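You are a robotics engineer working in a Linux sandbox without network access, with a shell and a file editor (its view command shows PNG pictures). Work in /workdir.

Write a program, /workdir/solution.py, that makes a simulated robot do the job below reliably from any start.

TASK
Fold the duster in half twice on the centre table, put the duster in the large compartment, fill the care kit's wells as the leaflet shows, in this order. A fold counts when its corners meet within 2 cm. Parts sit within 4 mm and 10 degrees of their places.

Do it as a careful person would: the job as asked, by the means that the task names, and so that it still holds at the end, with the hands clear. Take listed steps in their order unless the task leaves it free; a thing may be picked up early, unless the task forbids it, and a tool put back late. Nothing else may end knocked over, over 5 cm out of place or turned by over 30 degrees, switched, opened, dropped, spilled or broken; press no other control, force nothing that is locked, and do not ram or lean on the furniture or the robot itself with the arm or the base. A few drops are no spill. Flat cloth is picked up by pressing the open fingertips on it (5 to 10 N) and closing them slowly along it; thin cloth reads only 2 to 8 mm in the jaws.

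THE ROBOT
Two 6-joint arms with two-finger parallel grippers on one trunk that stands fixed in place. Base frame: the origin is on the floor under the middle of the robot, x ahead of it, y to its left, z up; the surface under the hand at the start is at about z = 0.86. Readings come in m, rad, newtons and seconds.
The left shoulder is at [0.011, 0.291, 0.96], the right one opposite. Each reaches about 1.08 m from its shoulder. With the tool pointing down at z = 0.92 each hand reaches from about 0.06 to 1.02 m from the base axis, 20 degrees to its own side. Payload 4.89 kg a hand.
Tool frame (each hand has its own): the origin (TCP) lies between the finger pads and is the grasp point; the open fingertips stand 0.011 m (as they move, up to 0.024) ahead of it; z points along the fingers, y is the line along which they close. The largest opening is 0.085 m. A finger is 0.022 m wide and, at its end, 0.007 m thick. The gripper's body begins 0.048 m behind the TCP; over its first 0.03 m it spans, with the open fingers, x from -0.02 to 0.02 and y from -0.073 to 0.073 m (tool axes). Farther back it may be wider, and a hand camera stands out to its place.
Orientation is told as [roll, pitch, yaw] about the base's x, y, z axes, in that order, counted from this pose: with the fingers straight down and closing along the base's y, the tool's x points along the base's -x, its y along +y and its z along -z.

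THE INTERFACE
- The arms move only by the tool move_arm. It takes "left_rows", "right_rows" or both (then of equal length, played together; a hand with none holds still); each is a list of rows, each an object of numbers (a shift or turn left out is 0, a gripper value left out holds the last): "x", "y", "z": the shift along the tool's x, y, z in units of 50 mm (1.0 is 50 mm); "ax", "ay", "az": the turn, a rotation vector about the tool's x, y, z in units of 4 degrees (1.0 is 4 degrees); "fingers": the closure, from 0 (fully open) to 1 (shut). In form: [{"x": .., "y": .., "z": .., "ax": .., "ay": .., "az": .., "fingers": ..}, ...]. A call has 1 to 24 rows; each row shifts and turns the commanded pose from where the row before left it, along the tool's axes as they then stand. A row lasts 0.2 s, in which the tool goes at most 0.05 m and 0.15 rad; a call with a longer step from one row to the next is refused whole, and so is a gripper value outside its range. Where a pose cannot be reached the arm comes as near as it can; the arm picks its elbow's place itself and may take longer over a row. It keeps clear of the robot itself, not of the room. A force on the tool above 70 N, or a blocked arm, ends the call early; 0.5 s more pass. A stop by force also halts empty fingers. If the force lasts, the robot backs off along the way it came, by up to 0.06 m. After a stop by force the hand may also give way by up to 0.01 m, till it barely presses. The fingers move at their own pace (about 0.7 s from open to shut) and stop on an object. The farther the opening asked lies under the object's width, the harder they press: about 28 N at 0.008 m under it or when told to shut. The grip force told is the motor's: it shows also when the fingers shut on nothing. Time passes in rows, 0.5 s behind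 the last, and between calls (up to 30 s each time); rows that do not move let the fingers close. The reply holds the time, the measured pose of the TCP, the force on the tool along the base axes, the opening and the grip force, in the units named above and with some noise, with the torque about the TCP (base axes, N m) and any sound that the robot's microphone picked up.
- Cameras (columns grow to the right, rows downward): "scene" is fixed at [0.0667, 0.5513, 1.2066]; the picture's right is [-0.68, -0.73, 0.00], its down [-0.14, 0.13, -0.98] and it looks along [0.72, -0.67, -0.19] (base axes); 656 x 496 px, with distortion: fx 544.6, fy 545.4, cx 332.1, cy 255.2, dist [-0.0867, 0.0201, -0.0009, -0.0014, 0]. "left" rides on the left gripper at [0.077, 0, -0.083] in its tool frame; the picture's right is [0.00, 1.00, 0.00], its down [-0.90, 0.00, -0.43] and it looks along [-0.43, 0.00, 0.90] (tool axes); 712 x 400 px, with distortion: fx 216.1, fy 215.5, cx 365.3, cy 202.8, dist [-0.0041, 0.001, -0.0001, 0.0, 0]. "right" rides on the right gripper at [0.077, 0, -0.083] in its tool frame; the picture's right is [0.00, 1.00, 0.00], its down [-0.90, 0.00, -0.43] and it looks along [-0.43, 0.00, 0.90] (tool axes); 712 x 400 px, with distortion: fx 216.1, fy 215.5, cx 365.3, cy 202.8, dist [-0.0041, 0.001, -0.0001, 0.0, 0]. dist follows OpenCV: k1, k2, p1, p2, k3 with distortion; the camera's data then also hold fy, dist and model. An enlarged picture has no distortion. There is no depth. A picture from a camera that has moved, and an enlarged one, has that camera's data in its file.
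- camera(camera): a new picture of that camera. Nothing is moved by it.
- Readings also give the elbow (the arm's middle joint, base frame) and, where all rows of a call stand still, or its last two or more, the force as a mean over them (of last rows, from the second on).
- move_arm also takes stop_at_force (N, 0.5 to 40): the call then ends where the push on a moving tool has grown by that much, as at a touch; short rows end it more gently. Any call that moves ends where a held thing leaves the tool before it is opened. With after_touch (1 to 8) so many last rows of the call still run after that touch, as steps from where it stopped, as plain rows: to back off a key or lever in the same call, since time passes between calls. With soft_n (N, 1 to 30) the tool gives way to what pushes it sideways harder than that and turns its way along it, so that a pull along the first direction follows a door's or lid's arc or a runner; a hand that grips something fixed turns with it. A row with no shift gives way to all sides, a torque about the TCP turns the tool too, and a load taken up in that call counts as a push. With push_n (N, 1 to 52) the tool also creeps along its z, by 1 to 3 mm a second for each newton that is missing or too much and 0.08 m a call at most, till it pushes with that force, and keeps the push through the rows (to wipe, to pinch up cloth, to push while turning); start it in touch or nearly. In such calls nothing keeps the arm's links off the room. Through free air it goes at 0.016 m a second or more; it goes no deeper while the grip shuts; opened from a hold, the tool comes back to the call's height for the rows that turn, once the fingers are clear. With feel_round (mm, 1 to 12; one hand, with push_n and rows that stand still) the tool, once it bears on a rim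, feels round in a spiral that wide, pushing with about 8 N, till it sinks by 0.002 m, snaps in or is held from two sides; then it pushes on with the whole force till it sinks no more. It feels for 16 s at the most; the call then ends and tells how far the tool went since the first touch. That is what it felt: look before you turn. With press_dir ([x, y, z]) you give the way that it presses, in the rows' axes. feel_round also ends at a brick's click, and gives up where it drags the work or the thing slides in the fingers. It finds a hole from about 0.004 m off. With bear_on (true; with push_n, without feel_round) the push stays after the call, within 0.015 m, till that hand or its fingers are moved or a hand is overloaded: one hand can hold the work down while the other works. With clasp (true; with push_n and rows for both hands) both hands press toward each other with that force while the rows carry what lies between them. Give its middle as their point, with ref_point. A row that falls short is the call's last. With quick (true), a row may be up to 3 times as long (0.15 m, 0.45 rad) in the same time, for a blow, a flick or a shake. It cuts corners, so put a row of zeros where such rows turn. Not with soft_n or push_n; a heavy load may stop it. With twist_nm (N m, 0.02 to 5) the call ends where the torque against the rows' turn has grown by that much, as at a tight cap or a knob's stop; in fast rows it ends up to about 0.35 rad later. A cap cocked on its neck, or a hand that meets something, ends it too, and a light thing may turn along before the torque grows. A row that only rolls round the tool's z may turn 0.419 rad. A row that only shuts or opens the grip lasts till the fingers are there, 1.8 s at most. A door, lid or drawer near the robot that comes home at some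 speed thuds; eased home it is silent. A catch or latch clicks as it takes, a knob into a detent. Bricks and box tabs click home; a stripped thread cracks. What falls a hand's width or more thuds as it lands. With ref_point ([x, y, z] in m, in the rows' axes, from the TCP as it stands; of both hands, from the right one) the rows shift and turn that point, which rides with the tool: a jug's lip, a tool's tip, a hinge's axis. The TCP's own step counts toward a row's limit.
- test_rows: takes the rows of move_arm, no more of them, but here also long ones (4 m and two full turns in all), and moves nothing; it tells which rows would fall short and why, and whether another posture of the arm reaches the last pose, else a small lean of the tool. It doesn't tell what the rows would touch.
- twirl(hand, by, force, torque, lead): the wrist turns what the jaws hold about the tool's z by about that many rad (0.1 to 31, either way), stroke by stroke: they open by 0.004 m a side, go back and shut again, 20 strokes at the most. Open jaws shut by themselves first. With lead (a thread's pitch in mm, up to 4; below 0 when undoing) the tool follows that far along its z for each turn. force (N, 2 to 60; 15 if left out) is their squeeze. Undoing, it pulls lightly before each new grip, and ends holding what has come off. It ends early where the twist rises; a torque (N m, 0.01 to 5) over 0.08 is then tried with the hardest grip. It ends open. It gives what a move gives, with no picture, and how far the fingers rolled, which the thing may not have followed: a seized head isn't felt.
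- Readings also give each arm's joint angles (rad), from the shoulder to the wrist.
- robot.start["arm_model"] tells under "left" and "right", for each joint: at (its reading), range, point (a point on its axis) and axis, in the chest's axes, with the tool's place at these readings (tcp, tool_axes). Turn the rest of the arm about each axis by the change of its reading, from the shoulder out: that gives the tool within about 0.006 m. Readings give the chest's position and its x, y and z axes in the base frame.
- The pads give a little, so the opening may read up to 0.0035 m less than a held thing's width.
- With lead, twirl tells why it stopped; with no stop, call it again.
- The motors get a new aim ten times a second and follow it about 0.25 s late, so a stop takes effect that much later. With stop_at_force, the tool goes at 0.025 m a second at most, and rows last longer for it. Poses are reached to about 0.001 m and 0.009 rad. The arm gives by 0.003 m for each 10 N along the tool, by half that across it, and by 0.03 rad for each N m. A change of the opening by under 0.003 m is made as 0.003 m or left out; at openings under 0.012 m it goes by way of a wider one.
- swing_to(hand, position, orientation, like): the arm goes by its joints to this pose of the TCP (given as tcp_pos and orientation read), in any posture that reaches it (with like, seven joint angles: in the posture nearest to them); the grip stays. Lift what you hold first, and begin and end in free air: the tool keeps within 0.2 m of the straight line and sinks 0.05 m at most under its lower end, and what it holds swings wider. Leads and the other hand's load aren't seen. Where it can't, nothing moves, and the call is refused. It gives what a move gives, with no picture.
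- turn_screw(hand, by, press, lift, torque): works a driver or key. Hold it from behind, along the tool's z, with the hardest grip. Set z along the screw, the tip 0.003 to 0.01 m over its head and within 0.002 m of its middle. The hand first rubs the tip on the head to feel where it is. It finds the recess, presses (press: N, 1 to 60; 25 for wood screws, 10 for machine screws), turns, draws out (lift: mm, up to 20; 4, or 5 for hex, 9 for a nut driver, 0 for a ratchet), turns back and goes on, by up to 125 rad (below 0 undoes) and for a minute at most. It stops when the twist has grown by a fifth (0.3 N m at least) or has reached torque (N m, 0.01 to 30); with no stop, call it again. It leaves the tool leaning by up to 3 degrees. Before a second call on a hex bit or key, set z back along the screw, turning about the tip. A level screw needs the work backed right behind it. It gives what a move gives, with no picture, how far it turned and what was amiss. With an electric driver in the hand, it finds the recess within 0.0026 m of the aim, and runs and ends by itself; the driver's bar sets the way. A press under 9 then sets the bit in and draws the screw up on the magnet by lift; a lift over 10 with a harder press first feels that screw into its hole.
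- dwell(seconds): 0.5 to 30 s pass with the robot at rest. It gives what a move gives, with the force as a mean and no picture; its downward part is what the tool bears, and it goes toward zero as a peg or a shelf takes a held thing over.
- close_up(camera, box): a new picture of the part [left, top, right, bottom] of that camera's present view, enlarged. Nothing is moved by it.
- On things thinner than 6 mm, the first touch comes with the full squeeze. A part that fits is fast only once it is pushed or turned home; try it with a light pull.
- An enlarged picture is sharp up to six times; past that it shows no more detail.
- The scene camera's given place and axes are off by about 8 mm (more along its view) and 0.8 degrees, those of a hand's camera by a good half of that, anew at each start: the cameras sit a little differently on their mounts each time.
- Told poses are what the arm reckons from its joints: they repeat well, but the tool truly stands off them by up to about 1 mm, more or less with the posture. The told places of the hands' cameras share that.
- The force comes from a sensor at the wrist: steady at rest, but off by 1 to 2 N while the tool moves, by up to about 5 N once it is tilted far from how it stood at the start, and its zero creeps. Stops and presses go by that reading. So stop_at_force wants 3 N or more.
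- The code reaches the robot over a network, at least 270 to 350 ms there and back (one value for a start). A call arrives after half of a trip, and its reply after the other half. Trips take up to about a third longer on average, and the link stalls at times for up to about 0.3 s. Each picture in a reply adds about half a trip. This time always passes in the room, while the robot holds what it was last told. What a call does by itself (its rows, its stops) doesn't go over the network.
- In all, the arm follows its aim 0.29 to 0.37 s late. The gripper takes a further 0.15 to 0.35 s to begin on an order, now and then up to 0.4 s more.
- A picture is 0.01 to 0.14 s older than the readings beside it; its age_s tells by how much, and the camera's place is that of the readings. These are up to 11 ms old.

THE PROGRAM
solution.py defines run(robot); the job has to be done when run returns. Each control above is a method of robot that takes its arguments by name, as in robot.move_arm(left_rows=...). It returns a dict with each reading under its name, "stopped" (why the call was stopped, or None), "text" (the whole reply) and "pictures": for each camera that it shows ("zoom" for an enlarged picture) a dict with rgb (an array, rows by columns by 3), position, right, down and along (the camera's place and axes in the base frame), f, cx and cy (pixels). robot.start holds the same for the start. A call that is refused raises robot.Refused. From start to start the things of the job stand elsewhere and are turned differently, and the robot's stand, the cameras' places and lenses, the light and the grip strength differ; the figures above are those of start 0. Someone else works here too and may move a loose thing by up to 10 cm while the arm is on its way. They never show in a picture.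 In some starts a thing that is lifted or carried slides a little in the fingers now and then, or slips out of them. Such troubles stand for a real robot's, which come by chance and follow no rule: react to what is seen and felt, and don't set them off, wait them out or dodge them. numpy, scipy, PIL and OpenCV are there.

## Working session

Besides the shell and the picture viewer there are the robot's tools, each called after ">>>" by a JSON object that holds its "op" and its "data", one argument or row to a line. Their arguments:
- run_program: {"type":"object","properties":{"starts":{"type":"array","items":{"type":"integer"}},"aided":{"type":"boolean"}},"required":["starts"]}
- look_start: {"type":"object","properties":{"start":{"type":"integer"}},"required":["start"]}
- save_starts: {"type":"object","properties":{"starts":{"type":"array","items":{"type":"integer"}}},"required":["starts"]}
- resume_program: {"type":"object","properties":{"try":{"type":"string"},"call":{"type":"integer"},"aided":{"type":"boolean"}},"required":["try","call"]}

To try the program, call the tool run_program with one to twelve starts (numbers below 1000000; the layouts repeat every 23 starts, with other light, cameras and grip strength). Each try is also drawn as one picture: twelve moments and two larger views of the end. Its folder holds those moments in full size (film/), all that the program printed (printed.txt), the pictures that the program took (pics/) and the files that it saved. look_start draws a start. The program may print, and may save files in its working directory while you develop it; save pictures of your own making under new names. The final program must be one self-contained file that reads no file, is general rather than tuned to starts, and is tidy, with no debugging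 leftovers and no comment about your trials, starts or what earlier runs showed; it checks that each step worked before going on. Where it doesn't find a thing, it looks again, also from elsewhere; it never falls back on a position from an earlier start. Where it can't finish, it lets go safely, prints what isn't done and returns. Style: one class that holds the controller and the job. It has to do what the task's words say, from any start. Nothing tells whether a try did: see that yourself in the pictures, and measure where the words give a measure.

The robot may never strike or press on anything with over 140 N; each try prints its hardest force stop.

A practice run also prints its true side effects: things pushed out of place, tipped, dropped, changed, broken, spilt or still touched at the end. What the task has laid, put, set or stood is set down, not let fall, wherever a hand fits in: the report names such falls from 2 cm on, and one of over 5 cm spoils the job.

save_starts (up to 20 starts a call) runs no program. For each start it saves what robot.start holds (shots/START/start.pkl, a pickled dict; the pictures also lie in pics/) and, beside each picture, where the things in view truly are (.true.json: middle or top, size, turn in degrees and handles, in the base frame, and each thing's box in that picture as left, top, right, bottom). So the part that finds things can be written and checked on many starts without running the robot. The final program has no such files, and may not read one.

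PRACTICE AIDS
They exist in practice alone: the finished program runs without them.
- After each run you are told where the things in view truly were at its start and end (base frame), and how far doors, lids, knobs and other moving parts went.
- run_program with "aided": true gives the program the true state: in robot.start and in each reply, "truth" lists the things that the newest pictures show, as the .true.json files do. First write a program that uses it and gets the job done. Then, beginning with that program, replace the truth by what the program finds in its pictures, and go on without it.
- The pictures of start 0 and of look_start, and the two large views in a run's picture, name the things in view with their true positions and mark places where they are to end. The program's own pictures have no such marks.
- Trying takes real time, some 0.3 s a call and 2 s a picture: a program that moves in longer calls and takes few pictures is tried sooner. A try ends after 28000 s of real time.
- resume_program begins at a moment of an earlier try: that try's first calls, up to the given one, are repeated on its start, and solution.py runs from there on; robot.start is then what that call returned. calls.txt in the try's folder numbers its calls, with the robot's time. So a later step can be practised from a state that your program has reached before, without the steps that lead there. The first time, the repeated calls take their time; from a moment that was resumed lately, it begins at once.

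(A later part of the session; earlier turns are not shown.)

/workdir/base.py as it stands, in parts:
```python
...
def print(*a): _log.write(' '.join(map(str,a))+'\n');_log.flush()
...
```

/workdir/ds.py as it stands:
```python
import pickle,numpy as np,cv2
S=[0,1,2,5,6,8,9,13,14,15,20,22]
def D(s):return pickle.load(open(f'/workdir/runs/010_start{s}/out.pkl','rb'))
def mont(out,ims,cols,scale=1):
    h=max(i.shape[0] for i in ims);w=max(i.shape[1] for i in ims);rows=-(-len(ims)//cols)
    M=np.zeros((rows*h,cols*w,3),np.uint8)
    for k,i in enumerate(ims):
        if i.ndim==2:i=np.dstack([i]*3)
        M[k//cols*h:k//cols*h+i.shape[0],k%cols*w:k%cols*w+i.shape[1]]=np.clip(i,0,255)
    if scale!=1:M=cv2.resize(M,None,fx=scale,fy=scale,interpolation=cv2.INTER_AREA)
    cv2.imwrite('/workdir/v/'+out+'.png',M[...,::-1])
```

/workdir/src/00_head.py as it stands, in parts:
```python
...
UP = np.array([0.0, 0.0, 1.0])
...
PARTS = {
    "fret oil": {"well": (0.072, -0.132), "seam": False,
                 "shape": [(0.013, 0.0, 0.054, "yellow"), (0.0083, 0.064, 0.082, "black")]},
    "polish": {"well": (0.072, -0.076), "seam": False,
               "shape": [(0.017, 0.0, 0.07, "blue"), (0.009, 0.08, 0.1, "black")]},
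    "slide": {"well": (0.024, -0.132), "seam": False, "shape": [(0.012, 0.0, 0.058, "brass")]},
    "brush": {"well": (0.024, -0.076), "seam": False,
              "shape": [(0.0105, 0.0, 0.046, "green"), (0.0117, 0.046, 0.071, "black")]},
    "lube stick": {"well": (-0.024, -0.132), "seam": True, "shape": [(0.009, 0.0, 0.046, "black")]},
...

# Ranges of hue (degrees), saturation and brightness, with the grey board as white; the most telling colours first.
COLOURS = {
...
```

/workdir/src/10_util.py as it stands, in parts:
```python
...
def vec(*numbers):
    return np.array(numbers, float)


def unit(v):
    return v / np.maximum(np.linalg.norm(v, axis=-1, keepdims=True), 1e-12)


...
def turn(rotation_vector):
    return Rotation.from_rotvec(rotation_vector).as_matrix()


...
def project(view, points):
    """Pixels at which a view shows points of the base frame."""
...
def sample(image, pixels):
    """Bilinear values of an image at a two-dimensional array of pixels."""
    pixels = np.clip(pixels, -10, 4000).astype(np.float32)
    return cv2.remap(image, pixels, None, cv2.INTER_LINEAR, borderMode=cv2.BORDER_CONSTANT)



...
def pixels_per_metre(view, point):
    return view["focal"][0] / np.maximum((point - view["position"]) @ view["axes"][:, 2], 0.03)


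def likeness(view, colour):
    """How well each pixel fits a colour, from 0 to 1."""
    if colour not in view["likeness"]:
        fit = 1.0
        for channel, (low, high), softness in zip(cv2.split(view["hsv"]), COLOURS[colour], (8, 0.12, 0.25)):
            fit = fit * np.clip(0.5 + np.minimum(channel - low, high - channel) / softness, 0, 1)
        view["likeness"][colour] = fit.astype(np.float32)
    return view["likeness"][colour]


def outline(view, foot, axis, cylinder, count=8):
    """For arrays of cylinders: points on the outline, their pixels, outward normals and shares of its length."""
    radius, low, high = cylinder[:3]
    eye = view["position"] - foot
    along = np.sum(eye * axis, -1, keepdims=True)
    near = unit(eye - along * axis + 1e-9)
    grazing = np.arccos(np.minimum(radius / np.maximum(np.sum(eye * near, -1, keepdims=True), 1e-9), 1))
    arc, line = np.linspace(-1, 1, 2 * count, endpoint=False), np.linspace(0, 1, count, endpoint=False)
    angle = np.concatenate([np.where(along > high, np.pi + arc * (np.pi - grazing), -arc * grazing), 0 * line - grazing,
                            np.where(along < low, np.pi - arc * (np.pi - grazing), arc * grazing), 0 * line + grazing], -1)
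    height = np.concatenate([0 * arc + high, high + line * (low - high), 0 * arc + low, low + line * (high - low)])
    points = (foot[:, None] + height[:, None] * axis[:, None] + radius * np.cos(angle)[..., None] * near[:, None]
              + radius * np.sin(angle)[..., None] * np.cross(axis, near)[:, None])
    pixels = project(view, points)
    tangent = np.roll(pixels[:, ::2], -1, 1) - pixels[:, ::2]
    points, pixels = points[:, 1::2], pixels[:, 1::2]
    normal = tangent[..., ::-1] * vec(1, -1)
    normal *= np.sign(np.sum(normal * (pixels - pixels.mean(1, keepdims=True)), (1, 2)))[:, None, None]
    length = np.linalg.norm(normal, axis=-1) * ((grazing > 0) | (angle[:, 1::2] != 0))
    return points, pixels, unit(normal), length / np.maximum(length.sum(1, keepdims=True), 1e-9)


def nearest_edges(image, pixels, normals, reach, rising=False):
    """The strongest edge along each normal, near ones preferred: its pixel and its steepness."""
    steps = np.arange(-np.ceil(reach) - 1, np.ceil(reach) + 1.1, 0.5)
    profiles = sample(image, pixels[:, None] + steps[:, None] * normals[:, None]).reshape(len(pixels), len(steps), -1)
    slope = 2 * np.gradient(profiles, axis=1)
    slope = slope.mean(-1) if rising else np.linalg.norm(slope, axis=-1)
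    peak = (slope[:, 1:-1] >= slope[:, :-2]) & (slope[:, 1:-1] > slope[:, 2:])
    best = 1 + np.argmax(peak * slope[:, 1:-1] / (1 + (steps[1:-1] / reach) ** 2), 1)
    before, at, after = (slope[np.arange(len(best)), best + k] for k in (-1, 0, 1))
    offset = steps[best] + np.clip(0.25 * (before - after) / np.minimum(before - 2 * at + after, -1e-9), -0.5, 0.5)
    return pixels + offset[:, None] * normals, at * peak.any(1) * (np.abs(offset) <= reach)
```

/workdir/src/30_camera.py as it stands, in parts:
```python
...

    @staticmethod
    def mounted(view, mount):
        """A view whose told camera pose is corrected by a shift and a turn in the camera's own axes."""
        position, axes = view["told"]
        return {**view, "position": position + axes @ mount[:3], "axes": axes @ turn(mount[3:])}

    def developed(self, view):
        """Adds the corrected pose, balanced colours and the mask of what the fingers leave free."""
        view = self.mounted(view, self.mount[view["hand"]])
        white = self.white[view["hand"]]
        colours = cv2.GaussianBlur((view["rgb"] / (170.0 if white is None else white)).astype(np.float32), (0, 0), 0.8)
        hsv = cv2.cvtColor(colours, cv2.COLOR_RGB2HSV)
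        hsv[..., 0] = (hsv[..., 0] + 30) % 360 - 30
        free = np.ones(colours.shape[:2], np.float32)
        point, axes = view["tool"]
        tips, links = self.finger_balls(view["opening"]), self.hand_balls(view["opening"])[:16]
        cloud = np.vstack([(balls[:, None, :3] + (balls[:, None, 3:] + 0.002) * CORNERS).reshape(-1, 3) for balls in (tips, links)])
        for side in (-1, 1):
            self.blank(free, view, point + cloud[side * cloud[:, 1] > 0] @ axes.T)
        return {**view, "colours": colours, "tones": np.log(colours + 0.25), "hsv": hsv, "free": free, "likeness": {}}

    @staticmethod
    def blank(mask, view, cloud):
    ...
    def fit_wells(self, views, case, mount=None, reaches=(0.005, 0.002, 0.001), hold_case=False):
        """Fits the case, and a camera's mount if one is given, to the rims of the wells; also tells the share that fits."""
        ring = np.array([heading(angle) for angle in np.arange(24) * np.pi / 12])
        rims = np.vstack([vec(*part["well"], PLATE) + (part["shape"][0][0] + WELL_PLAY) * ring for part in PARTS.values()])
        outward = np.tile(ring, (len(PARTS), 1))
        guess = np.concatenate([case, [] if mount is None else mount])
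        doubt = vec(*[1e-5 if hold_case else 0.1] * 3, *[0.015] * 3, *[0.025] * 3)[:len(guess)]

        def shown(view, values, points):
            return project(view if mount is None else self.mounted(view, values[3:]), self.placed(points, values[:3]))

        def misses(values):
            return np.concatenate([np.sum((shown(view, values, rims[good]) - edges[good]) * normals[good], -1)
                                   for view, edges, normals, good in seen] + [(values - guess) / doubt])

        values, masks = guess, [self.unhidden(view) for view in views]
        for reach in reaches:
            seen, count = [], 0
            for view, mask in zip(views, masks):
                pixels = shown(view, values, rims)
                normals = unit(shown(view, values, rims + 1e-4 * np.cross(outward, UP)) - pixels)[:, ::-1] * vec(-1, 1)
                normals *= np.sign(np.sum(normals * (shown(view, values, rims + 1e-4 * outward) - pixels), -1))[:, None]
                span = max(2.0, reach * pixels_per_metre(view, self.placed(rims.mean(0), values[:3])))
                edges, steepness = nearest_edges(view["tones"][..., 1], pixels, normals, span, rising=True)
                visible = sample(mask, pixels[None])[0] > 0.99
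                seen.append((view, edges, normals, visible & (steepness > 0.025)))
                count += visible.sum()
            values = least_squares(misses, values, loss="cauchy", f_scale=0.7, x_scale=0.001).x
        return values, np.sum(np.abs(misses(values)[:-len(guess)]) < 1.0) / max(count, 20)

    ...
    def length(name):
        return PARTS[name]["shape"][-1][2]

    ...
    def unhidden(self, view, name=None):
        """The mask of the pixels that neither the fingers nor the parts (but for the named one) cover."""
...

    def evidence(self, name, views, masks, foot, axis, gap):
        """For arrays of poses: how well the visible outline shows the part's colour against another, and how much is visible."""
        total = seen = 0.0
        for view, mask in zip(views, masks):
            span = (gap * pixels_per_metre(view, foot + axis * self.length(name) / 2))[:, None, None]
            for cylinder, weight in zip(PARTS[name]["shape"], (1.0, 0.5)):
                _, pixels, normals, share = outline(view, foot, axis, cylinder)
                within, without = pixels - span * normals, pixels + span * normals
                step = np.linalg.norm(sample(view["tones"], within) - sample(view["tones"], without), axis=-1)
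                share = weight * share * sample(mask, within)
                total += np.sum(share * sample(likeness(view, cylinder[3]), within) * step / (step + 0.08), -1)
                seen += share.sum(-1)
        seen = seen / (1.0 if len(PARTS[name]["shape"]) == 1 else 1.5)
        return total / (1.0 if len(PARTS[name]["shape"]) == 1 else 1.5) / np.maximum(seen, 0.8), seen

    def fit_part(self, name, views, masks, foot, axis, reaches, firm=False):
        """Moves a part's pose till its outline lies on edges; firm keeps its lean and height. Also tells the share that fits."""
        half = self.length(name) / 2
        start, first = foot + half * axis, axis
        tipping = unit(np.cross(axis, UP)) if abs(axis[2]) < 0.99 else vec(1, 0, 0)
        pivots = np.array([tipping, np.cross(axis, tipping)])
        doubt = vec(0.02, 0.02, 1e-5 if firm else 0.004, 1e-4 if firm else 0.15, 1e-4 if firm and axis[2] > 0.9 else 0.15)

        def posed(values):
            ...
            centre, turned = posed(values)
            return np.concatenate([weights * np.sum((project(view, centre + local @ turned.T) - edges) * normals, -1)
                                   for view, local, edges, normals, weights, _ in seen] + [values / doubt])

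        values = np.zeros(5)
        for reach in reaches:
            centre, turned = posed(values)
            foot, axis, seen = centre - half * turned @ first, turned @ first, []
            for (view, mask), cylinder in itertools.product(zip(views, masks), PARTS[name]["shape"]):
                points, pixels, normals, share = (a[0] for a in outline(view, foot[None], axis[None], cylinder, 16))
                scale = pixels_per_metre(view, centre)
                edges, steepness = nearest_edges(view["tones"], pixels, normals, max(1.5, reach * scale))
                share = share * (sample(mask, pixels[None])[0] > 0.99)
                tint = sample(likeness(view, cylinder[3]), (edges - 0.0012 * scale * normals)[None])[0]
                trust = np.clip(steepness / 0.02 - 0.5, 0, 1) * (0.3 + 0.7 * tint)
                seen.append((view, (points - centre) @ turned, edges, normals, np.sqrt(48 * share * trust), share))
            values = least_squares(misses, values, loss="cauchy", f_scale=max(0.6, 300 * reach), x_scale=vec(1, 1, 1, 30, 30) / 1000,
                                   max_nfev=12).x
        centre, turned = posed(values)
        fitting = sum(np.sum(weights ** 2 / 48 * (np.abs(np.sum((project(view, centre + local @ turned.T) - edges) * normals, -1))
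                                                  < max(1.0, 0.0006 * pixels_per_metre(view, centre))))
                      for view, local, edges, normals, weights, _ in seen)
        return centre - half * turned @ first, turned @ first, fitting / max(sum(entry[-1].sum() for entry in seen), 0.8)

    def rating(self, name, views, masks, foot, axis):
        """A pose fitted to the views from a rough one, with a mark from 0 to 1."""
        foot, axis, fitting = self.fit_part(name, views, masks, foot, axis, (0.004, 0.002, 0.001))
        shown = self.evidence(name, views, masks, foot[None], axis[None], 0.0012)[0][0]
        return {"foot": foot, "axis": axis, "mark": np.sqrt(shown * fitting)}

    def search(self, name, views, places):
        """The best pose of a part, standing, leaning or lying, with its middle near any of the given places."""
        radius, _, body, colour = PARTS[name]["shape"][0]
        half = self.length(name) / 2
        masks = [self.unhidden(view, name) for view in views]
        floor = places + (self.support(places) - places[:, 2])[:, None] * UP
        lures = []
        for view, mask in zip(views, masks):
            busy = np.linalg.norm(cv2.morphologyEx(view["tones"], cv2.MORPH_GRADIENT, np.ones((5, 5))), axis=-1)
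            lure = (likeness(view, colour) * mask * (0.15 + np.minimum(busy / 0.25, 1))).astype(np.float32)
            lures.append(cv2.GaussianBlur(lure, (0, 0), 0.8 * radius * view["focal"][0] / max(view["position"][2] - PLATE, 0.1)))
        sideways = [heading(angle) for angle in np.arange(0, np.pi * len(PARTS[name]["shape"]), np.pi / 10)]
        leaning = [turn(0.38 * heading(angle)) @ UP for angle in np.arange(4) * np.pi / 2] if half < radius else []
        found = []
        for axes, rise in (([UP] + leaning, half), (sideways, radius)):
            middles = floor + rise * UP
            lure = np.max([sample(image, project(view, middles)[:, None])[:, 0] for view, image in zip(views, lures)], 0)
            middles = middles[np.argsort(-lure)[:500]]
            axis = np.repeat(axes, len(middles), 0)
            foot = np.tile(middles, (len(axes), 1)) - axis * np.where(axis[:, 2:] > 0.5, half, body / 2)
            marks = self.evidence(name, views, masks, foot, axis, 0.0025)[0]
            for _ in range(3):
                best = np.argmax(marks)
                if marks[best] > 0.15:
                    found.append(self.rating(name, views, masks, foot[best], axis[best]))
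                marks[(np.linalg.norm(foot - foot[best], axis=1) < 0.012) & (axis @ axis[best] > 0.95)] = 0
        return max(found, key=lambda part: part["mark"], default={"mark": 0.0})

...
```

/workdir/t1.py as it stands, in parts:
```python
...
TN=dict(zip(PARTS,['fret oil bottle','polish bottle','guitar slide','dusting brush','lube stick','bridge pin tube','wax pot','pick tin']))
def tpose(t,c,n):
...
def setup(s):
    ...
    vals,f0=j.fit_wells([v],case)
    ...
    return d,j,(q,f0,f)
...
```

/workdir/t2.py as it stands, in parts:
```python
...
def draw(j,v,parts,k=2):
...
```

View /workdir/v/a.png

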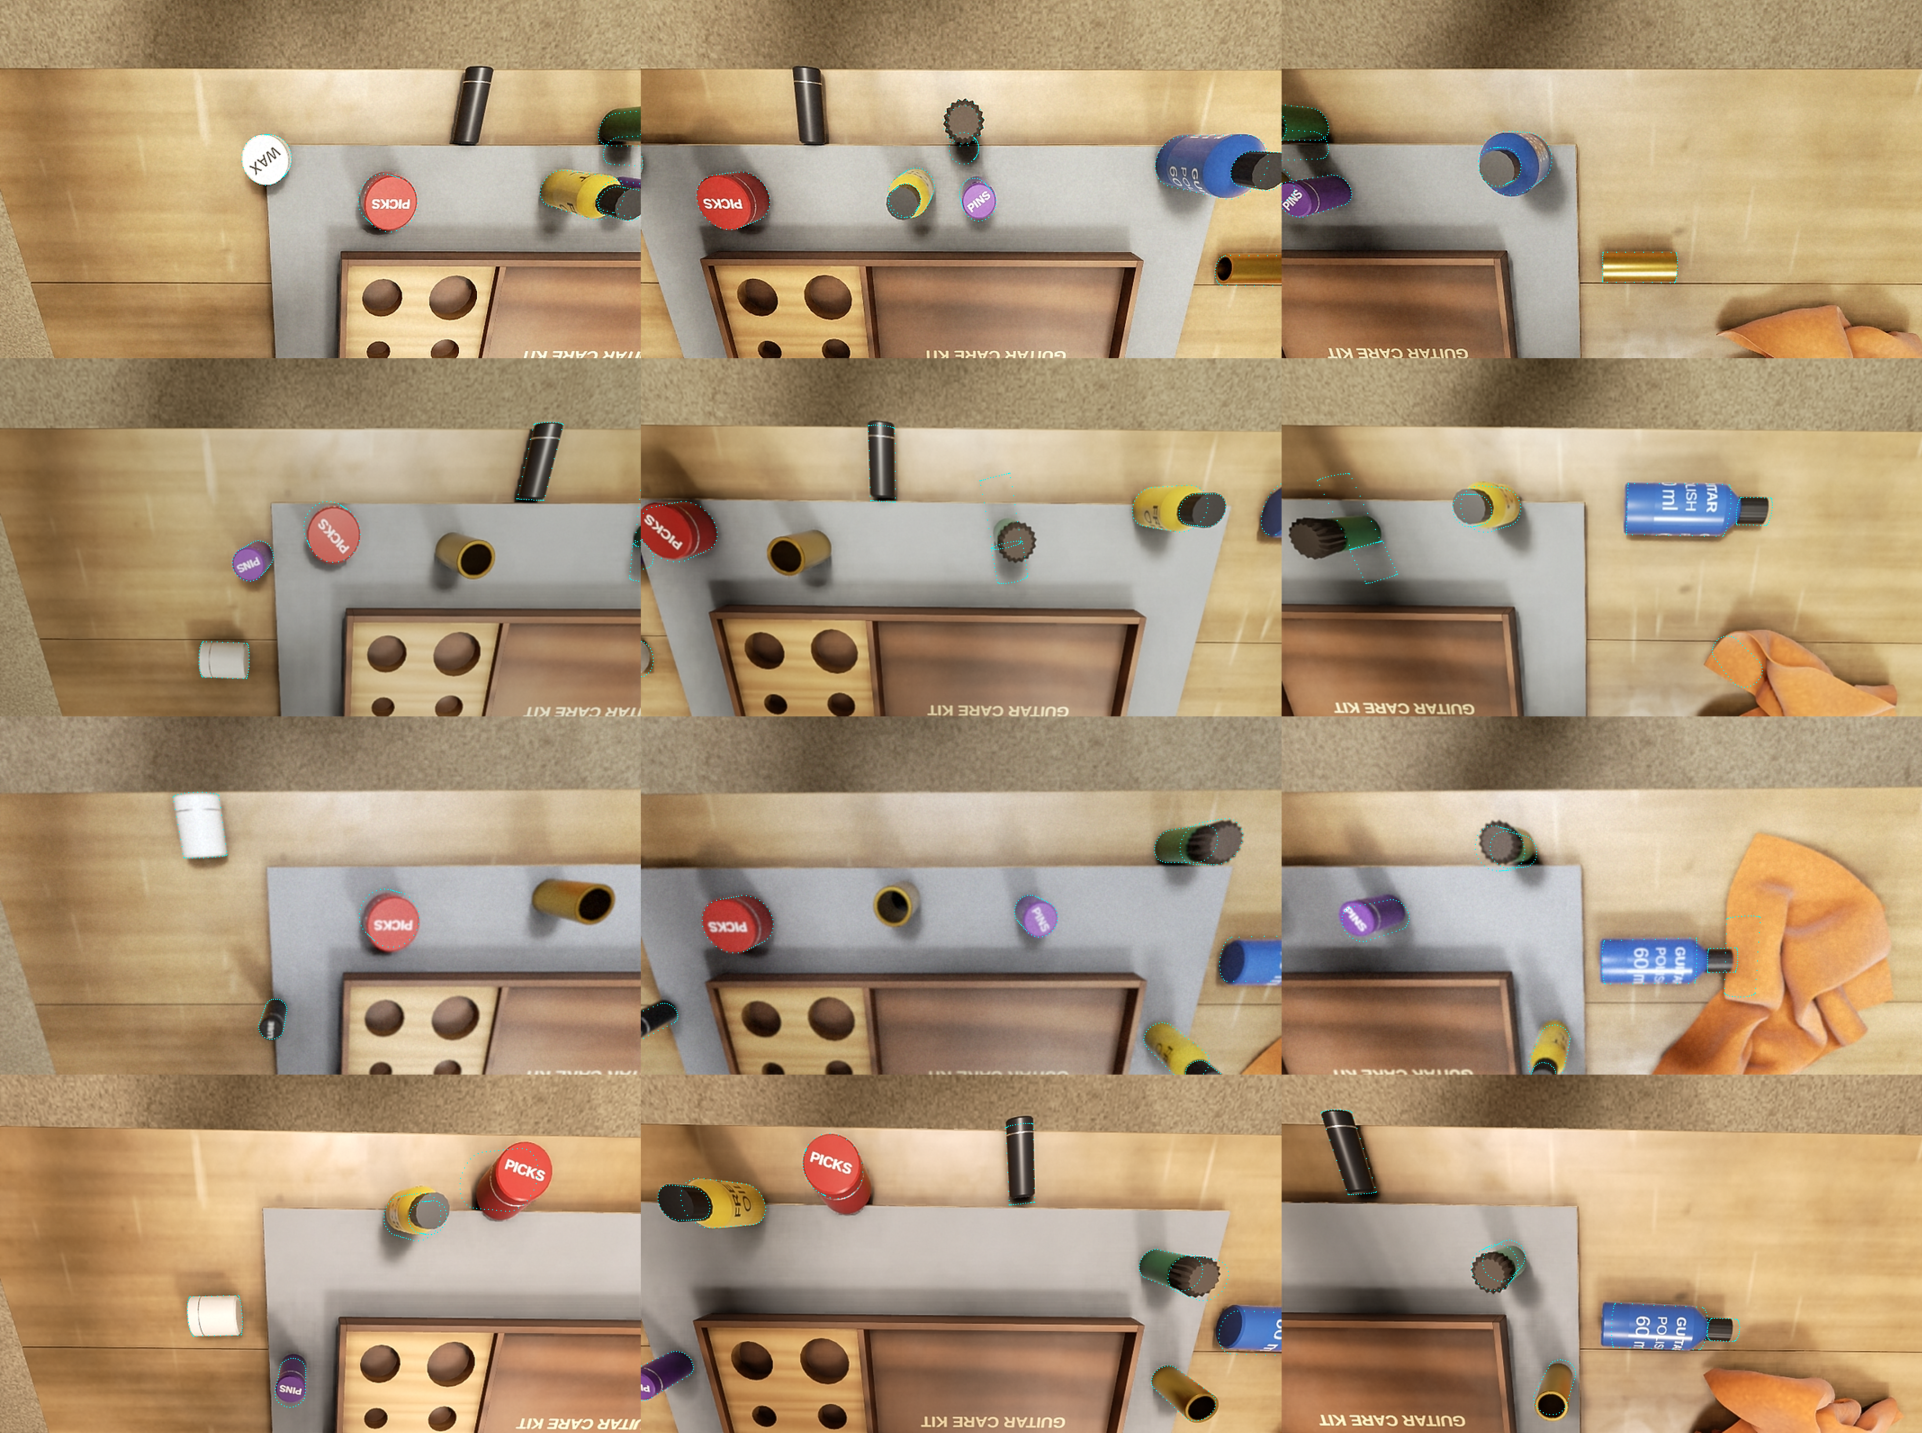

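```bash
cd /workdir; python3 - <<'E'
p='/workdir/src/10_util.py';s=open(p).read()
s=s.replace('''def outline(view, foot, axis, cylinder, count=8):
    """For arrays of cylinders: points on the outline, their pixels, outward normals and shares of its length."""
    radius, low, high = cylinder[:3]
''','''def outline(view, foot, axis, cylinder, count=8, head=None):
    """For arrays of cylinders: points on the outline, their pixels, outward normals and shares of its length.

    What a head (a second cylinder, further up the axis) covers or joins has no share.
    """
    radius, low, high = cylinder[:3]
''').replace('''    return points, pixels, unit(normal), length / np.maximum(length.sum(1, keepdims=True), 1e-9)
''','''    share = length / np.maximum(length.sum(1, keepdims=True), 1e-9)
    if head is not None:
        height = height[1::2]
        share = share * ((height < high) | (along > high + np.sum(eye * near, -1, keepdims=True)))
        for level in np.linspace(head[1], head[2], 3):
            sight = points + ((level - height) / np.maximum(along - height, 1e-3))[..., None] * (view["position"] - points)
            share = share * (np.linalg.norm(sight - (foot + level * axis)[:, None], axis=-1) > head[0] + 0.0005)
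    return points, pixels, unit(normal), share
''').replace('''zip(cv2.split(view["hsv"]), COLOURS[colour], (8''','''zip(cv2.split(view["hsv"]), COLOURS[colour][:3], (8''')
open(p,'w').write(s)
p='/workdir/src/30_camera.py';s=open(p).read()
i=s.index('    def evidence');k=s.index('    def fit_part')
s=s[:i]+'''    @staticmethod
    def outlines(name, view, foot, axis, count=8):
        """The colour and the outline of each of a part's cylinders."""
        body, *head = PARTS[name]["shape"]
        return [(body[3], *outline(view, foot, axis, body, count, *head))] + [
            (cylinder[3], *outline(view, foot, axis, cylinder, count)) for cylinder in head]

    def evidence(self, name, views, masks, foot, axis, gap):
        """For arrays of poses: how well the visible outline shows the part's colour against another, and how much is visible."""
        total = seen = 0.0
        for view, mask in zip(views, masks):
            span = (gap * pixels_per_metre(view, foot + axis * self.length(name) / 2))[:, None, None]
            for (colour, _, pixels, normals, share), weight in zip(self.outlines(name, view, foot, axis), (1.0, 0.4)):
                within, without = pixels - span * normals, pixels + span * normals
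                step = np.linalg.norm(sample(view["tones"], within) - sample(view["tones"], without), axis=-1)
                share = weight * share * sample(mask, within)
                tint = sample(likeness(view, colour), within)
                total += np.sum(share * tint * np.minimum(step / COLOURS[colour][3], 1), -1)
                seen += share.sum(-1)
        return total / np.maximum(seen, 0.7), seen

'''+s[k:]
s=s.replace('''            for (view, mask), cylinder in itertools.product(zip(views, masks), PARTS[name]["shape"]):
                points, pixels, normals, share = (a[0] for a in outline(view, foot[None], axis[None], cylinder, 16))
                scale = pixels_per_metre(view, centre)
                edges, steepness = nearest_edges(view["tones"], pixels, normals, max(1.5, reach * scale))
                share = share * (sample(mask, pixels[None])[0] > 0.99)
                tint = sample(likeness(view, cylinder[3]), (edges - 0.0012 * scale * normals)[None])[0]
                trust = np.clip(steepness / 0.02 - 0.5, 0, 1) * (0.3 + 0.7 * tint)
                seen.append((view, (points - centre) @ turned, edges, normals, np.sqrt(48 * share * trust), share))
''','''            for view, mask in zip(views, masks):
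                scale = pixels_per_metre(view, centre)
                for colour, (points,), (pixels,), (normals,), (share,) in self.outlines(name, view, foot[None], axis[None], 16):
                    edges, steepness = nearest_edges(view["tones"], pixels, normals, max(1.5, reach * scale))
                    share = share * (sample(mask, pixels[None])[0] > 0.99)
                    tint = sample(likeness(view, colour), (edges - 0.0012 * scale * normals)[None])[0]
                    trust = np.minimum(steepness * view["grain"] / (0.2 * COLOURS[colour][3]), 1) * (0.5 + 0.5 * tint)
                    seen.append((view, (points - centre) @ turned, edges, normals, np.sqrt(48 * share * trust), share))
''').replace('< max(1.0, 0.0006 * pixels_per_metre(view, centre))','< max(1.0, 0.001 * pixels_per_metre(view, centre))').replace(' * view["grain"]','')
s=s.replace('''        foot, axis, fitting = self.fit_part(name, views, masks, foot, axis, (0.004, 0.002, 0.001))
''','''        foot, axis, fitting = self.fit_part(name, views, masks, foot, axis, (0.004, 0.003, 0.002, 0.0012))
''').replace('"mark": np.sqrt(shown * fitting)}','"mark": np.sqrt(shown * fitting), "dbg": (shown, fitting)}')
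open(p,'w').write(s)
p='/workdir/src/00_head.py';s=open(p).read()
i=s.index('# Ranges of hue')
s=s[:i]+'''# Ranges of hue (degrees), saturation and brightness, with the grey board as white, and the step in tone
# to be expected at a thing's edge; the most telling colours first.
COLOURS = {
    "blue": ((200, 245), (0.25, 2), (0.1, 9), 0.35),
    "purple": ((255, 305), (0.2, 2), (0.1, 9), 0.35),
    "red": ((-15, 13), (0.35, 2), (0.2, 9), 0.35),
    "green": ((75, 165), (0.15, 2), (0.1, 9), 0.35),
    "yellow": ((40, 66), (0.42, 2), (0.4, 9), 0.3),
    "brass": ((29, 54), (0.52, 2), (-1, 9), 0.35),
    "black": ((-99, 999), (-1, 0.42), (-1, 0.7), 0.7),
    "white": ((-99, 999), (-1, 0.22), (0.8, 9), 0.2),
}

'''
open(p,'w').write(s)
E
cat > t3.py <<'E'
from t2 import *
# marks and errors starting from the true pose, survey views and close-ups
R={n:[] for n in PARTS};ims=[]
for s in S:
    d,j,q=setup(s);V=[j.developed(d[k]) for k in('sv0','sv1','sv2')]
    for n in PARTS:
        m,a=tpose(d['T'][TN[n]],d['c'],n);j.parts[n]={'foot':m-a*j.length(n)/2,'axis':a}
    for n in PARTS:
        t=j.parts[n];row=[]
        C=[j.developed(d[k]) for k in(TN[n],TN[n]+'0',TN[n]+'1') if k in d]
        for W in(V,C):
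            p=j.rating(n,W,[j.unhidden(v,n) for v in W],t['foot'],t['axis'])
            e=(p['foot']-t['foot']+(p['axis']-t['axis'])*j.length(n)/2)*1000
            row+=[*p['dbg'],*e,np.degrees(np.arccos(min(1,p['axis']@t['axis'])))]
        R[n].append(row)
np.set_printoptions(linewidth=200,suppress=True)
for n in R:
    x=np.array(R[n]);print('%-10s'%n,'min',np.round(x.min(0)[[0,1,6,7]],2),'med',np.round(np.median(x,0),2),'sd',np.round(x.std(0)[[2,3,4,8,9,10]],1))
E
python3 t3.py
```

```text
fret oil   min [0.29 0.41 0.46 0.69] med [ 0.56  0.66  0.25 -0.1   2.37  0.71  0.64  0.82 -0.73 -0.27  9.8   0.89] sd [1.9 1.4 3.7 0.9 0.7 4.3]
polish     min [0.42 0.55 0.6  0.73] med [ 0.51  0.67  0.49 -0.33  1.5   0.81  0.71  0.89  1.    0.35 -0.69  0.67] sd [0.6 1.1 2.  0.7 0.8 0.7]
slide      min [0.28 0.39 0.49 0.67] med [ 0.35  0.5  -0.55  0.1   1.25  2.38  0.71  0.81  0.65  0.41 -0.32  0.44] sd [0.7 1.  2.4 0.7 0.7 5. ]
brush      min [0.24 0.34 0.3  0.61] med [  0.43   0.53   0.42   0.35   2.3    1.69   0.54   0.78   3.15   0.49 -15.8    2.3 ] sd [1.3 1.  2.  0.9 0.9 6.1]
lube stick min [0.42 0.5  0.44 0.67] med [ 0.56  0.71  0.37 -0.8   0.36  1.1   0.69  0.85  0.96 -0.16 -1.12  1.24] sd [0.9 0.9 1.5 0.8 0.9 2.8]
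pin tube   min [0.47 0.59 0.66 0.77] med [ 0.68  0.76  0.59 -0.77  1.03  1.02  0.75  0.84  0.54  0.1  -0.97  0.69] sd [1.  1.1 1.2 0.6 1.  2.3]
wax pot    min [0.44 0.7  0.59 0.78] med [ 0.85  0.9  -0.45 -0.55  0.97  2.02  0.85  0.91 -0.01  0.05  0.2   1.11] sd [0.9 1.1 1.  0.6 0.8 0.8]
pick tin   min [0.54 0.6  0.71 0.83] med [ 0.7   0.81  0.49 -1.06  0.14  2.24  0.83  0.88  0.84 -0.11 -0.44  0.67] sd [1.5 0.8 3.9 0.9 0.6 0.5]
```

```bash
cd /workdir; python3 - <<'E'
p='/workdir/src/30_camera.py';s=open(p).read()
i=s.index('    def fit_part');k=s.index('    def search')
s=s[:i]+'''    def fit_part(self, name, views, masks, foot, axis, firm=False):
        """Moves a part's rough pose till its outline lies on edges, and marks the result from 0 to 1.

        Each picture may shift a little, as the arm's readings are not exact. A firm part keeps its lean and height.
        """
        half = self.length(name) / 2
        start = foot + half * axis
        tipping = unit(np.cross(axis, UP)) if abs(axis[2]) < 0.99 else vec(1, 0, 0)
        pivots = np.array([tipping, np.cross(axis, tipping)])
        scales = [pixels_per_metre(view, start) for view in views]
        doubt = vec(0.02, 0.02, 1e-5 if firm else 0.003, 1e-4 if firm else 0.15, 1e-4 if firm and axis[2] > 0.9 else 0.15,
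                    *[0.0007] * (2 * len(views)))

        def posed(values):
            shifted = [{**view, "centre": view["centre"] + scale * shift}
                       for view, scale, shift in zip(views, scales, values[5:].reshape(-1, 2))]
            return start + values[:3], turn(values[3:5] @ pivots), shifted

        def gaps(values):
            centre, turned, shifted = posed(values)
            return np.concatenate([np.sum((project(shifted[index], centre + local @ turned.T) - edges) * normals, -1) / scales[index]
                                   for index, local, edges, normals in seen])

        values = np.zeros(len(doubt))
        for reach in (0.005, 0.003, 0.002, 0.001):
            centre, turned, shifted = posed(values)
            seen, shares, trusts = [], [], []
            for index, (view, mask, scale) in enumerate(zip(shifted, masks, scales)):
                for colour, (points,), (pixels,), (normals,), (share,) in self.outlines(
                        name, view, (centre - half * turned @ axis)[None], (turned @ axis)[None], 16):
                    edges, steepness = nearest_edges(view["tones"], pixels, normals, max(1.5, reach * scale))
                    tint = sample(likeness(view, colour), (edges - 0.0012 * scale * normals)[None])[0]
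                    seen.append((index, (points - centre) @ turned, edges, normals))
                    shares.append(share * (sample(mask, pixels[None])[0] > 0.99))
                    trusts.append(np.minimum(steepness / (0.2 * COLOURS[colour][3]), 1) * (0.5 + 0.5 * tint))
            shares, trusts = np.concatenate(shares), np.concatenate(trusts)
            for _ in range(3):
                now = gaps(values)
                slopes = np.stack([gaps(values + 1e-5 * step) - now for step in np.eye(len(values))], 1) / 1e-5
                weights = shares * trusts / (1 + (now / (0.3 * reach)) ** 2) / 0.0001 ** 2
                values = values - np.linalg.solve(slopes.T * weights @ slopes + np.diag(doubt ** -2),
                                                  slopes.T * weights @ now + values / doubt ** 2)
        centre, turned, shifted = posed(values)
        foot, axis = centre - half * turned @ axis, turned @ axis
        fitting = np.sum(shares * trusts * (np.abs(gaps(values)) < 0.0007)) / max(shares.sum(), 0.7)
        shown = self.evidence(name, shifted, masks, foot[None], axis[None], 0.0013)[0][0]
        return {"foot": foot, "axis": axis, "mark": np.sqrt(shown * fitting), "dbg": (shown, fitting)}

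'''+s[k:]
s=s.replace('self.rating(','self.fit_part(')
open(p,'w').write(s)
E
sed -i 's/j.rating(/j.fit_part(/' t3.py
cat > t4.py <<'E'
from t2 import *
# measured outline offset (mm, + = real is bigger) by cylinder and section, at the true pose, firm fit
for n in PARTS:
  acc={}
  for s in S:
    d,j,q=setup(s) if s not in globals().setdefault('CA',{}) else CA[s];CA[s]=(d,j,q)
    m,a=tpose(d['T'][TN[n]],d['c'],n);f=m-a*j.length(n)/2
    C=[j.developed(d[k]) for k in(TN[n],TN[n]+'0',TN[n]+'1','sv0','sv1','sv2') if k in d]
    for v in C:
        p=j.fit_part(n,[v],[v['free']],f,a,True);sc=pixels_per_metre(v,m)
        for ci,(col,(P,),(px,),(nr,),(sh,)) in enumerate(j.outlines(n,v,p['foot'][None],p['axis'][None],16)):
            e,st=nearest_edges(v['tones'],px,nr,0.002*sc);off=np.sum((e-px)*nr,1)/sc*1000;ok=(sh>0)&(st>0.04)&(sample(v['free'],px[None])[0]>.99)
            for sec,ix in(('top',np.arange(16)),('side',np.r_[16:24,40:48]),('bot',np.arange(24,40))):
                acc.setdefault(('lie' if a[2]<.5 else 'st',ci,sec),[]).extend(off[ix][ok[ix]])
  print('%-10s'%n,' '.join('%s%d%s %.2f'%(*k,np.median(x)) for k,x in sorted(acc.items()) if len(x)>10))
E
python3 t4.py
```

```text
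fret oil   lie0bot -0.32 lie0side 0.15 lie1bot 0.09 lie1side 0.31 lie1top 0.04 st0bot 0.06 st0side 0.13 st0top -0.36 st1bot 0.91 st1side 0.66 st1top 0.37
polish     lie0bot -0.20 lie0side 0.04 lie1bot -0.19 lie1side -0.18 lie1top -0.18 st0bot -0.11 st0side -0.14 st0top -0.09 st1bot -0.23 st1side -0.19 st1top -0.18
slide      lie0bot -0.11 lie0side -0.06 lie0top -0.15 st0bot -0.04 st0side -0.44 st0top -0.03
brush      lie0bot -0.11 lie0side -0.28 lie1bot -0.12 lie1side -0.66 lie1top -0.32 st0bot -0.15 st0side -0.22 st1bot -0.81 st1side -0.63 st1top -0.70
lube stick lie0bot -0.36 lie0side -0.14 lie0top -0.02 st0bot -0.26 st0side -0.31 st0top -0.06
pin tube   lie0bot -0.23 lie0side -0.05 lie0top 0.06 st0bot -0.21 st0side -0.17 st0top -0.05
wax pot    lie0bot -0.24 lie0side 0.13 lie0top -0.17 st0bot -0.18 st0side 0.04 st0top 0.00
pick tin   lie0bot -0.46 lie0side -0.13 lie0top -0.15 st0bot -0.21 st0side -0.14 st0top -0.05
```

```bash
cd /workdir; sed -i 's/(0.0083, 0.064, 0.082/(0.0088, 0.064, 0.082/; s/(0.009, 0.08, 0.1,/(0.0088, 0.08, 0.1,/; s/(0.0117, 0.046, 0.071/(0.0111, 0.046, 0.071/' src/00_head.py; python3 t3.py; python3 t1.py
```

```text
fret oil   min [0.55 0.6  0.57 0.68] med [ 0.62  0.76  0.46 -0.43  0.78  0.33  0.71  0.87  0.3  -0.42  0.81  0.25] sd [1.  1.1 0.8 0.7 0.8 0.4]
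polish     min [0.5  0.58 0.6  0.71] med [0.62 0.77 0.76 0.03 0.6  0.28 0.69 0.86 0.71 0.45 0.73 0.63] sd [0.9 1.1 1.  0.5 0.8 0.6]
slide      min [0.32 0.31 0.41 0.29] med [ 0.49  0.49  0.14 -0.69  0.48  1.92  0.71  0.77  0.57 -0.51 -0.38  1.46] sd [1.1 1.3 2.2 1.5 2.1 0.8]
brush      min [0.45 0.47 0.29 0.6 ] med [ 0.58  0.57  0.49 -0.55 -1.5   0.71  0.6   0.81  1.81  0.26 -0.42  3.54] sd [0.8 1.  1.1 0.5 0.9 1.1]
lube stick min [0.45 0.57 0.47 0.62] med [ 0.62  0.68  0.32 -0.66  0.1   1.03  0.71  0.84  0.7  -0.12 -0.8   0.63] sd [0.9 0.9 1.4 0.7 1.  0.8]
pin tube   min [0.55 0.73 0.58 0.61] med [ 0.79  0.83  0.27 -0.57  0.55  0.87  0.7   0.83  0.09  0.03 -0.64  1.52] sd [0.9 0.9 0.6 1.2 1.6 0.6]
wax pot    min [0.46 0.7  0.6  0.79] med [ 0.82  0.88 -0.31 -0.51  1.34  2.11  0.85  0.87 -0.02  0.    0.43  1.22] sd [1.2 1.3 0.9 0.6 0.8 0.4]
pick tin   min [0.58 0.63 0.76 0.82] med [ 0.8   0.81  0.37 -0.98 -0.15  1.98  0.87  0.9   0.91 -0.22 -0.53  0.56] sd [1.  0.6 1.3 0.8 0.6 0.5]
0 [0.89 1.   1.  ] 5s poli 0.74 1/0 | pin  0.54 3/4 | pick 0.88 2/3 | brus 0.50 2/1 | fret 0.69 1/0 | slid 0.77 1/2 | lube 0.57 1/1 | wax  0.95 2/1
1 [0.82 0.59 0.83] 5s poli 0.69 2/0 | pin  0.85 2/1 | pick 0.86 1/4 | brus 0.53 2/1 | fret 0.70 4/6 | slid 0.49 3/3 | lube 0.61 1/2 | wax  0.88 2/3
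2 [0.87 1.   1.  ] 5s poli 0.72 1/0 | pin  0.79 1/1 | pick 0.73 4/1!! | brus 0.56 2/1 | fret 0.70 1/0 | slid 0.57 3/5 | lube 0.73 3/1 | wax  0.89 2/3
5 [0.89 0.99 0.91] 5s poli 0.67 1/0 | pin  0.83 1/1 | pick 0.85 1/3 | brus 0.58 2/0 | fret 0.70 1/0 | slid 0.40 2/2 | lube 0.84 2/1 | wax  0.93 2/2
6 [0.9  1.   0.97] 5s poli 0.58 2/12!! | pin  0.83 1/1 | pick 0.78 1/1 | brus 0.62 2/0 | fret 0.59 1/1 | slid 0.51 1/3 | lube 0.61 1/1 | wax  0.86 1/1
8 [0.89 1.   0.99] 5s poli 0.65 1/0 | pin  0.85 1/1 | pick 0.56 4/2 | brus 0.63 1/1 | fret 0.82 1/4 | slid 0.50 2/1 | lube 0.85 1/1 | wax  0.86 3/1
9 [0.87 1.   0.98] 5s poli 0.60 4/5 | pin  0.79 3/2 | pick 0.58 4/2 | brus 0.57 3/1 | fret 0.67 1/0 | slid 0.42 4/3 | lube 0.51 3/1 | wax  0.88 3/2
13 [0.83 0.8  0.98] 5s poli 0.52 3/8 | pin  0.59 1/0 | pick 0.87 2/4 | brus 0.55 2/2 | fret 0.65 1/0 | slid 0.32 3/1 | lube 0.59 1/1 | wax  0.59 5/3!!
14 [0.89 0.97 0.95] 5s poli 0.73 2/0 | pin  0.76 1/1 | pick 0.71 1/1 | brus 0.47 3/1 | fret 0.59 4/2 | slid 0.59 2/0 | lube 0.83 1/1 | wax  0.63 2/1
15 [0.88 0.62 0.71] 5s poli 0.56 4/6 | pin  0.78 1/2 | pick 0.79 1/3 | brus 0.51 2/1 | fret 0.58 3/0 | slid 0.45 4/1!! | lube 0.64 5/3!! | wax  0.99 1/3
20 [0.9 1.  1. ] 5s poli 0.75 2/0 | pin  0.86 2/1 | pick 0.83 1/0 | brus 0.53 2/1 | fret 0.70 3/0 | slid 0.59 3/1 | lube 0.58 187/6!! | wax  0.85 2/1
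22 [0.89 1.   0.99] 5s poli 0.69 2/0 | pin  0.70 1/1 | pick 0.83 2/4 | brus 0.79 3/2 | fret 0.74 1/0 | slid 0.42 5/2!! | lube 0.65 1/1 | wax  0.56 2/2
```

```bash
cd /workdir; python3 - <<'E'
p='/workdir/src/10_util.py';s=open(p).read()
i=s.index('def nearest_edges')
s=s[:i]+'''def nearest_edges(image, pixels, normals, reach, tint=None, depth=0.0):
    """The strongest edge along each normal, near ones preferred: its pixel and its steepness.

    Without a tint the image has to brighten there; with one, edges with that tint a depth inside, and not outside, are preferred.
    """
    steps = np.arange(-np.ceil(reach) - 1, np.ceil(reach) + 1.1, 0.5)
    line = pixels[:, None] + steps[:, None] * normals[:, None]
    slope = 2 * np.gradient(sample(image, line), axis=1)
    appeal = 1 / (1 + (steps / reach) ** 2)
    if tint is not None:
        slope = np.linalg.norm(slope, axis=-1)
        within, without = (sample(tint, line + side * depth * normals[:, None]) for side in (-1, 1))
        appeal = appeal * (0.3 + within) * (1.3 - without)
    peak = (slope[:, 1:-1] >= slope[:, :-2]) & (slope[:, 1:-1] > slope[:, 2:])
    best = 1 + np.argmax(peak * (np.sqrt(np.maximum(slope, 0)) * appeal)[:, 1:-1], 1)
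    before, at, after = (slope[np.arange(len(best)), best + k] for k in (-1, 0, 1))
    offset = steps[best] + np.clip(0.25 * (before - after) / np.minimum(before - 2 * at + after, -1e-9), -0.5, 0.5)
    return pixels + offset[:, None] * normals, at * peak.any(1) * (np.abs(offset) <= reach)
'''
open(p,'w').write(s)
p='/workdir/src/30_camera.py';s=open(p).read()
s=s.replace(', span, rising=True)',', span)').replace('max(1.5, reach * scale))','max(1.5, reach * scale),\n                                                     likeness(view, colour), 0.0012 * scale)')
s=s.replace('visible & (steepness > 0.025)','visible & (steepness > 0.015)').replace('[:-len(guess)]) < 1.0)','[:-len(guess)]) < 1.5)')
open(p,'w').write(s)
E
python3 t3.py; cat > t5.py <<'E'
from t2 import *
ims=[]
for s in S:
    d,j,q=setup(s);n='slide';m,a=tpose(d['T'][TN[n]],d['c'],n);v=j.developed(d[TN[n]]);p=j.fit_part(n,[v],[v['free']],m-a*.029,a)
    x,y=project(v,m).astype(int);ims+=[draw(j,v,{n:p},1)[y-70:y+70,x-100:x+100],likeness(v,'brass')[y-70:y+70,x-100:x+100]*255]
d,j,q=setup(20);v=j.developed(d['sv2']);n='lube stick';m,a=tpose(d['T'][TN[n]],d['c'],n);x,y=project(v,m).astype(int)
p=j.fit_part(n,[v],[v['free']],m-a*.023,a);print(p);ims+=[draw(j,v,{n:p},1)[y-70:y+70,x-100:x+100],likeness(v,'black')[y-70:y+70,x-100:x+100]*255]
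mont('a',ims,8,1)
E
python3 t5.py
```

```text
fret oil   min [0.55 0.62 0.58 0.66] med [ 0.62  0.76  0.52 -0.17  0.68  0.27  0.81  0.79  1.03 -0.43  0.74  1.92] sd [1.2 0.9 0.9 1.3 0.8 1. ]
polish     min [0.5  0.58 0.64 0.75] med [ 0.62  0.77  0.66 -0.01  0.67  0.26  0.7   0.83  0.96  0.45  0.73  0.79] sd [0.9 1.1 1.  0.5 0.8 0.9]
slide      min [0.32 0.59 0.64 0.73] med [ 0.56  0.65  0.39 -0.21  0.76  0.7   0.83  0.89  0.93  0.19 -0.18  0.35] sd [1.  1.2 1.1 1.1 0.6 0.7]
brush      min [0.46 0.49 0.3  0.66] med [ 0.58  0.56  0.49 -0.64 -1.47  0.78  0.63  0.84  1.79  0.06 -0.32  3.5 ] sd [0.8 1.  1.1 0.6 0.9 1.3]
lube stick min [0.44 0.56 0.48 0.65] med [ 0.63  0.72  0.19 -0.71  0.04  1.06  0.69  0.84  0.62 -0.12 -0.78  0.97] sd [0.9 0.9 1.5 0.7 0.8 0.8]
pin tube   min [0.56 0.72 0.67 0.82] med [ 0.79  0.82  0.26 -0.67  0.35  0.77  0.8   0.96  1.1   0.07 -0.52  1.19] sd [1.  0.9 0.5 0.9 1.  0.8]
wax pot    min [0.47 0.64 0.61 0.79] med [ 0.85  0.9  -0.2  -0.23  1.26  2.14  0.86  0.87  0.08 -0.17  0.4   1.28] sd [1.2 1.2 1.  0.6 0.7 0.4]
pick tin   min [0.55 0.56 0.8  0.82] med [ 0.82  0.82 -0.01 -1.01  0.23  2.26  0.88  0.89  0.91 -0.22 -0.72  0.55] sd [1.2 0.6 1.7 0.9 0.6 0.6]
{'foot': array([0.69539871, 0.00777845, 0.86776878]), 'axis': array([0.10006388, 0.9949709 , 0.00448697]), 'mark': np.float64(0.6115118438879448), 'dbg': (np.float64(0.5330968744933429), np.float64(0.7014611285624857))}
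```

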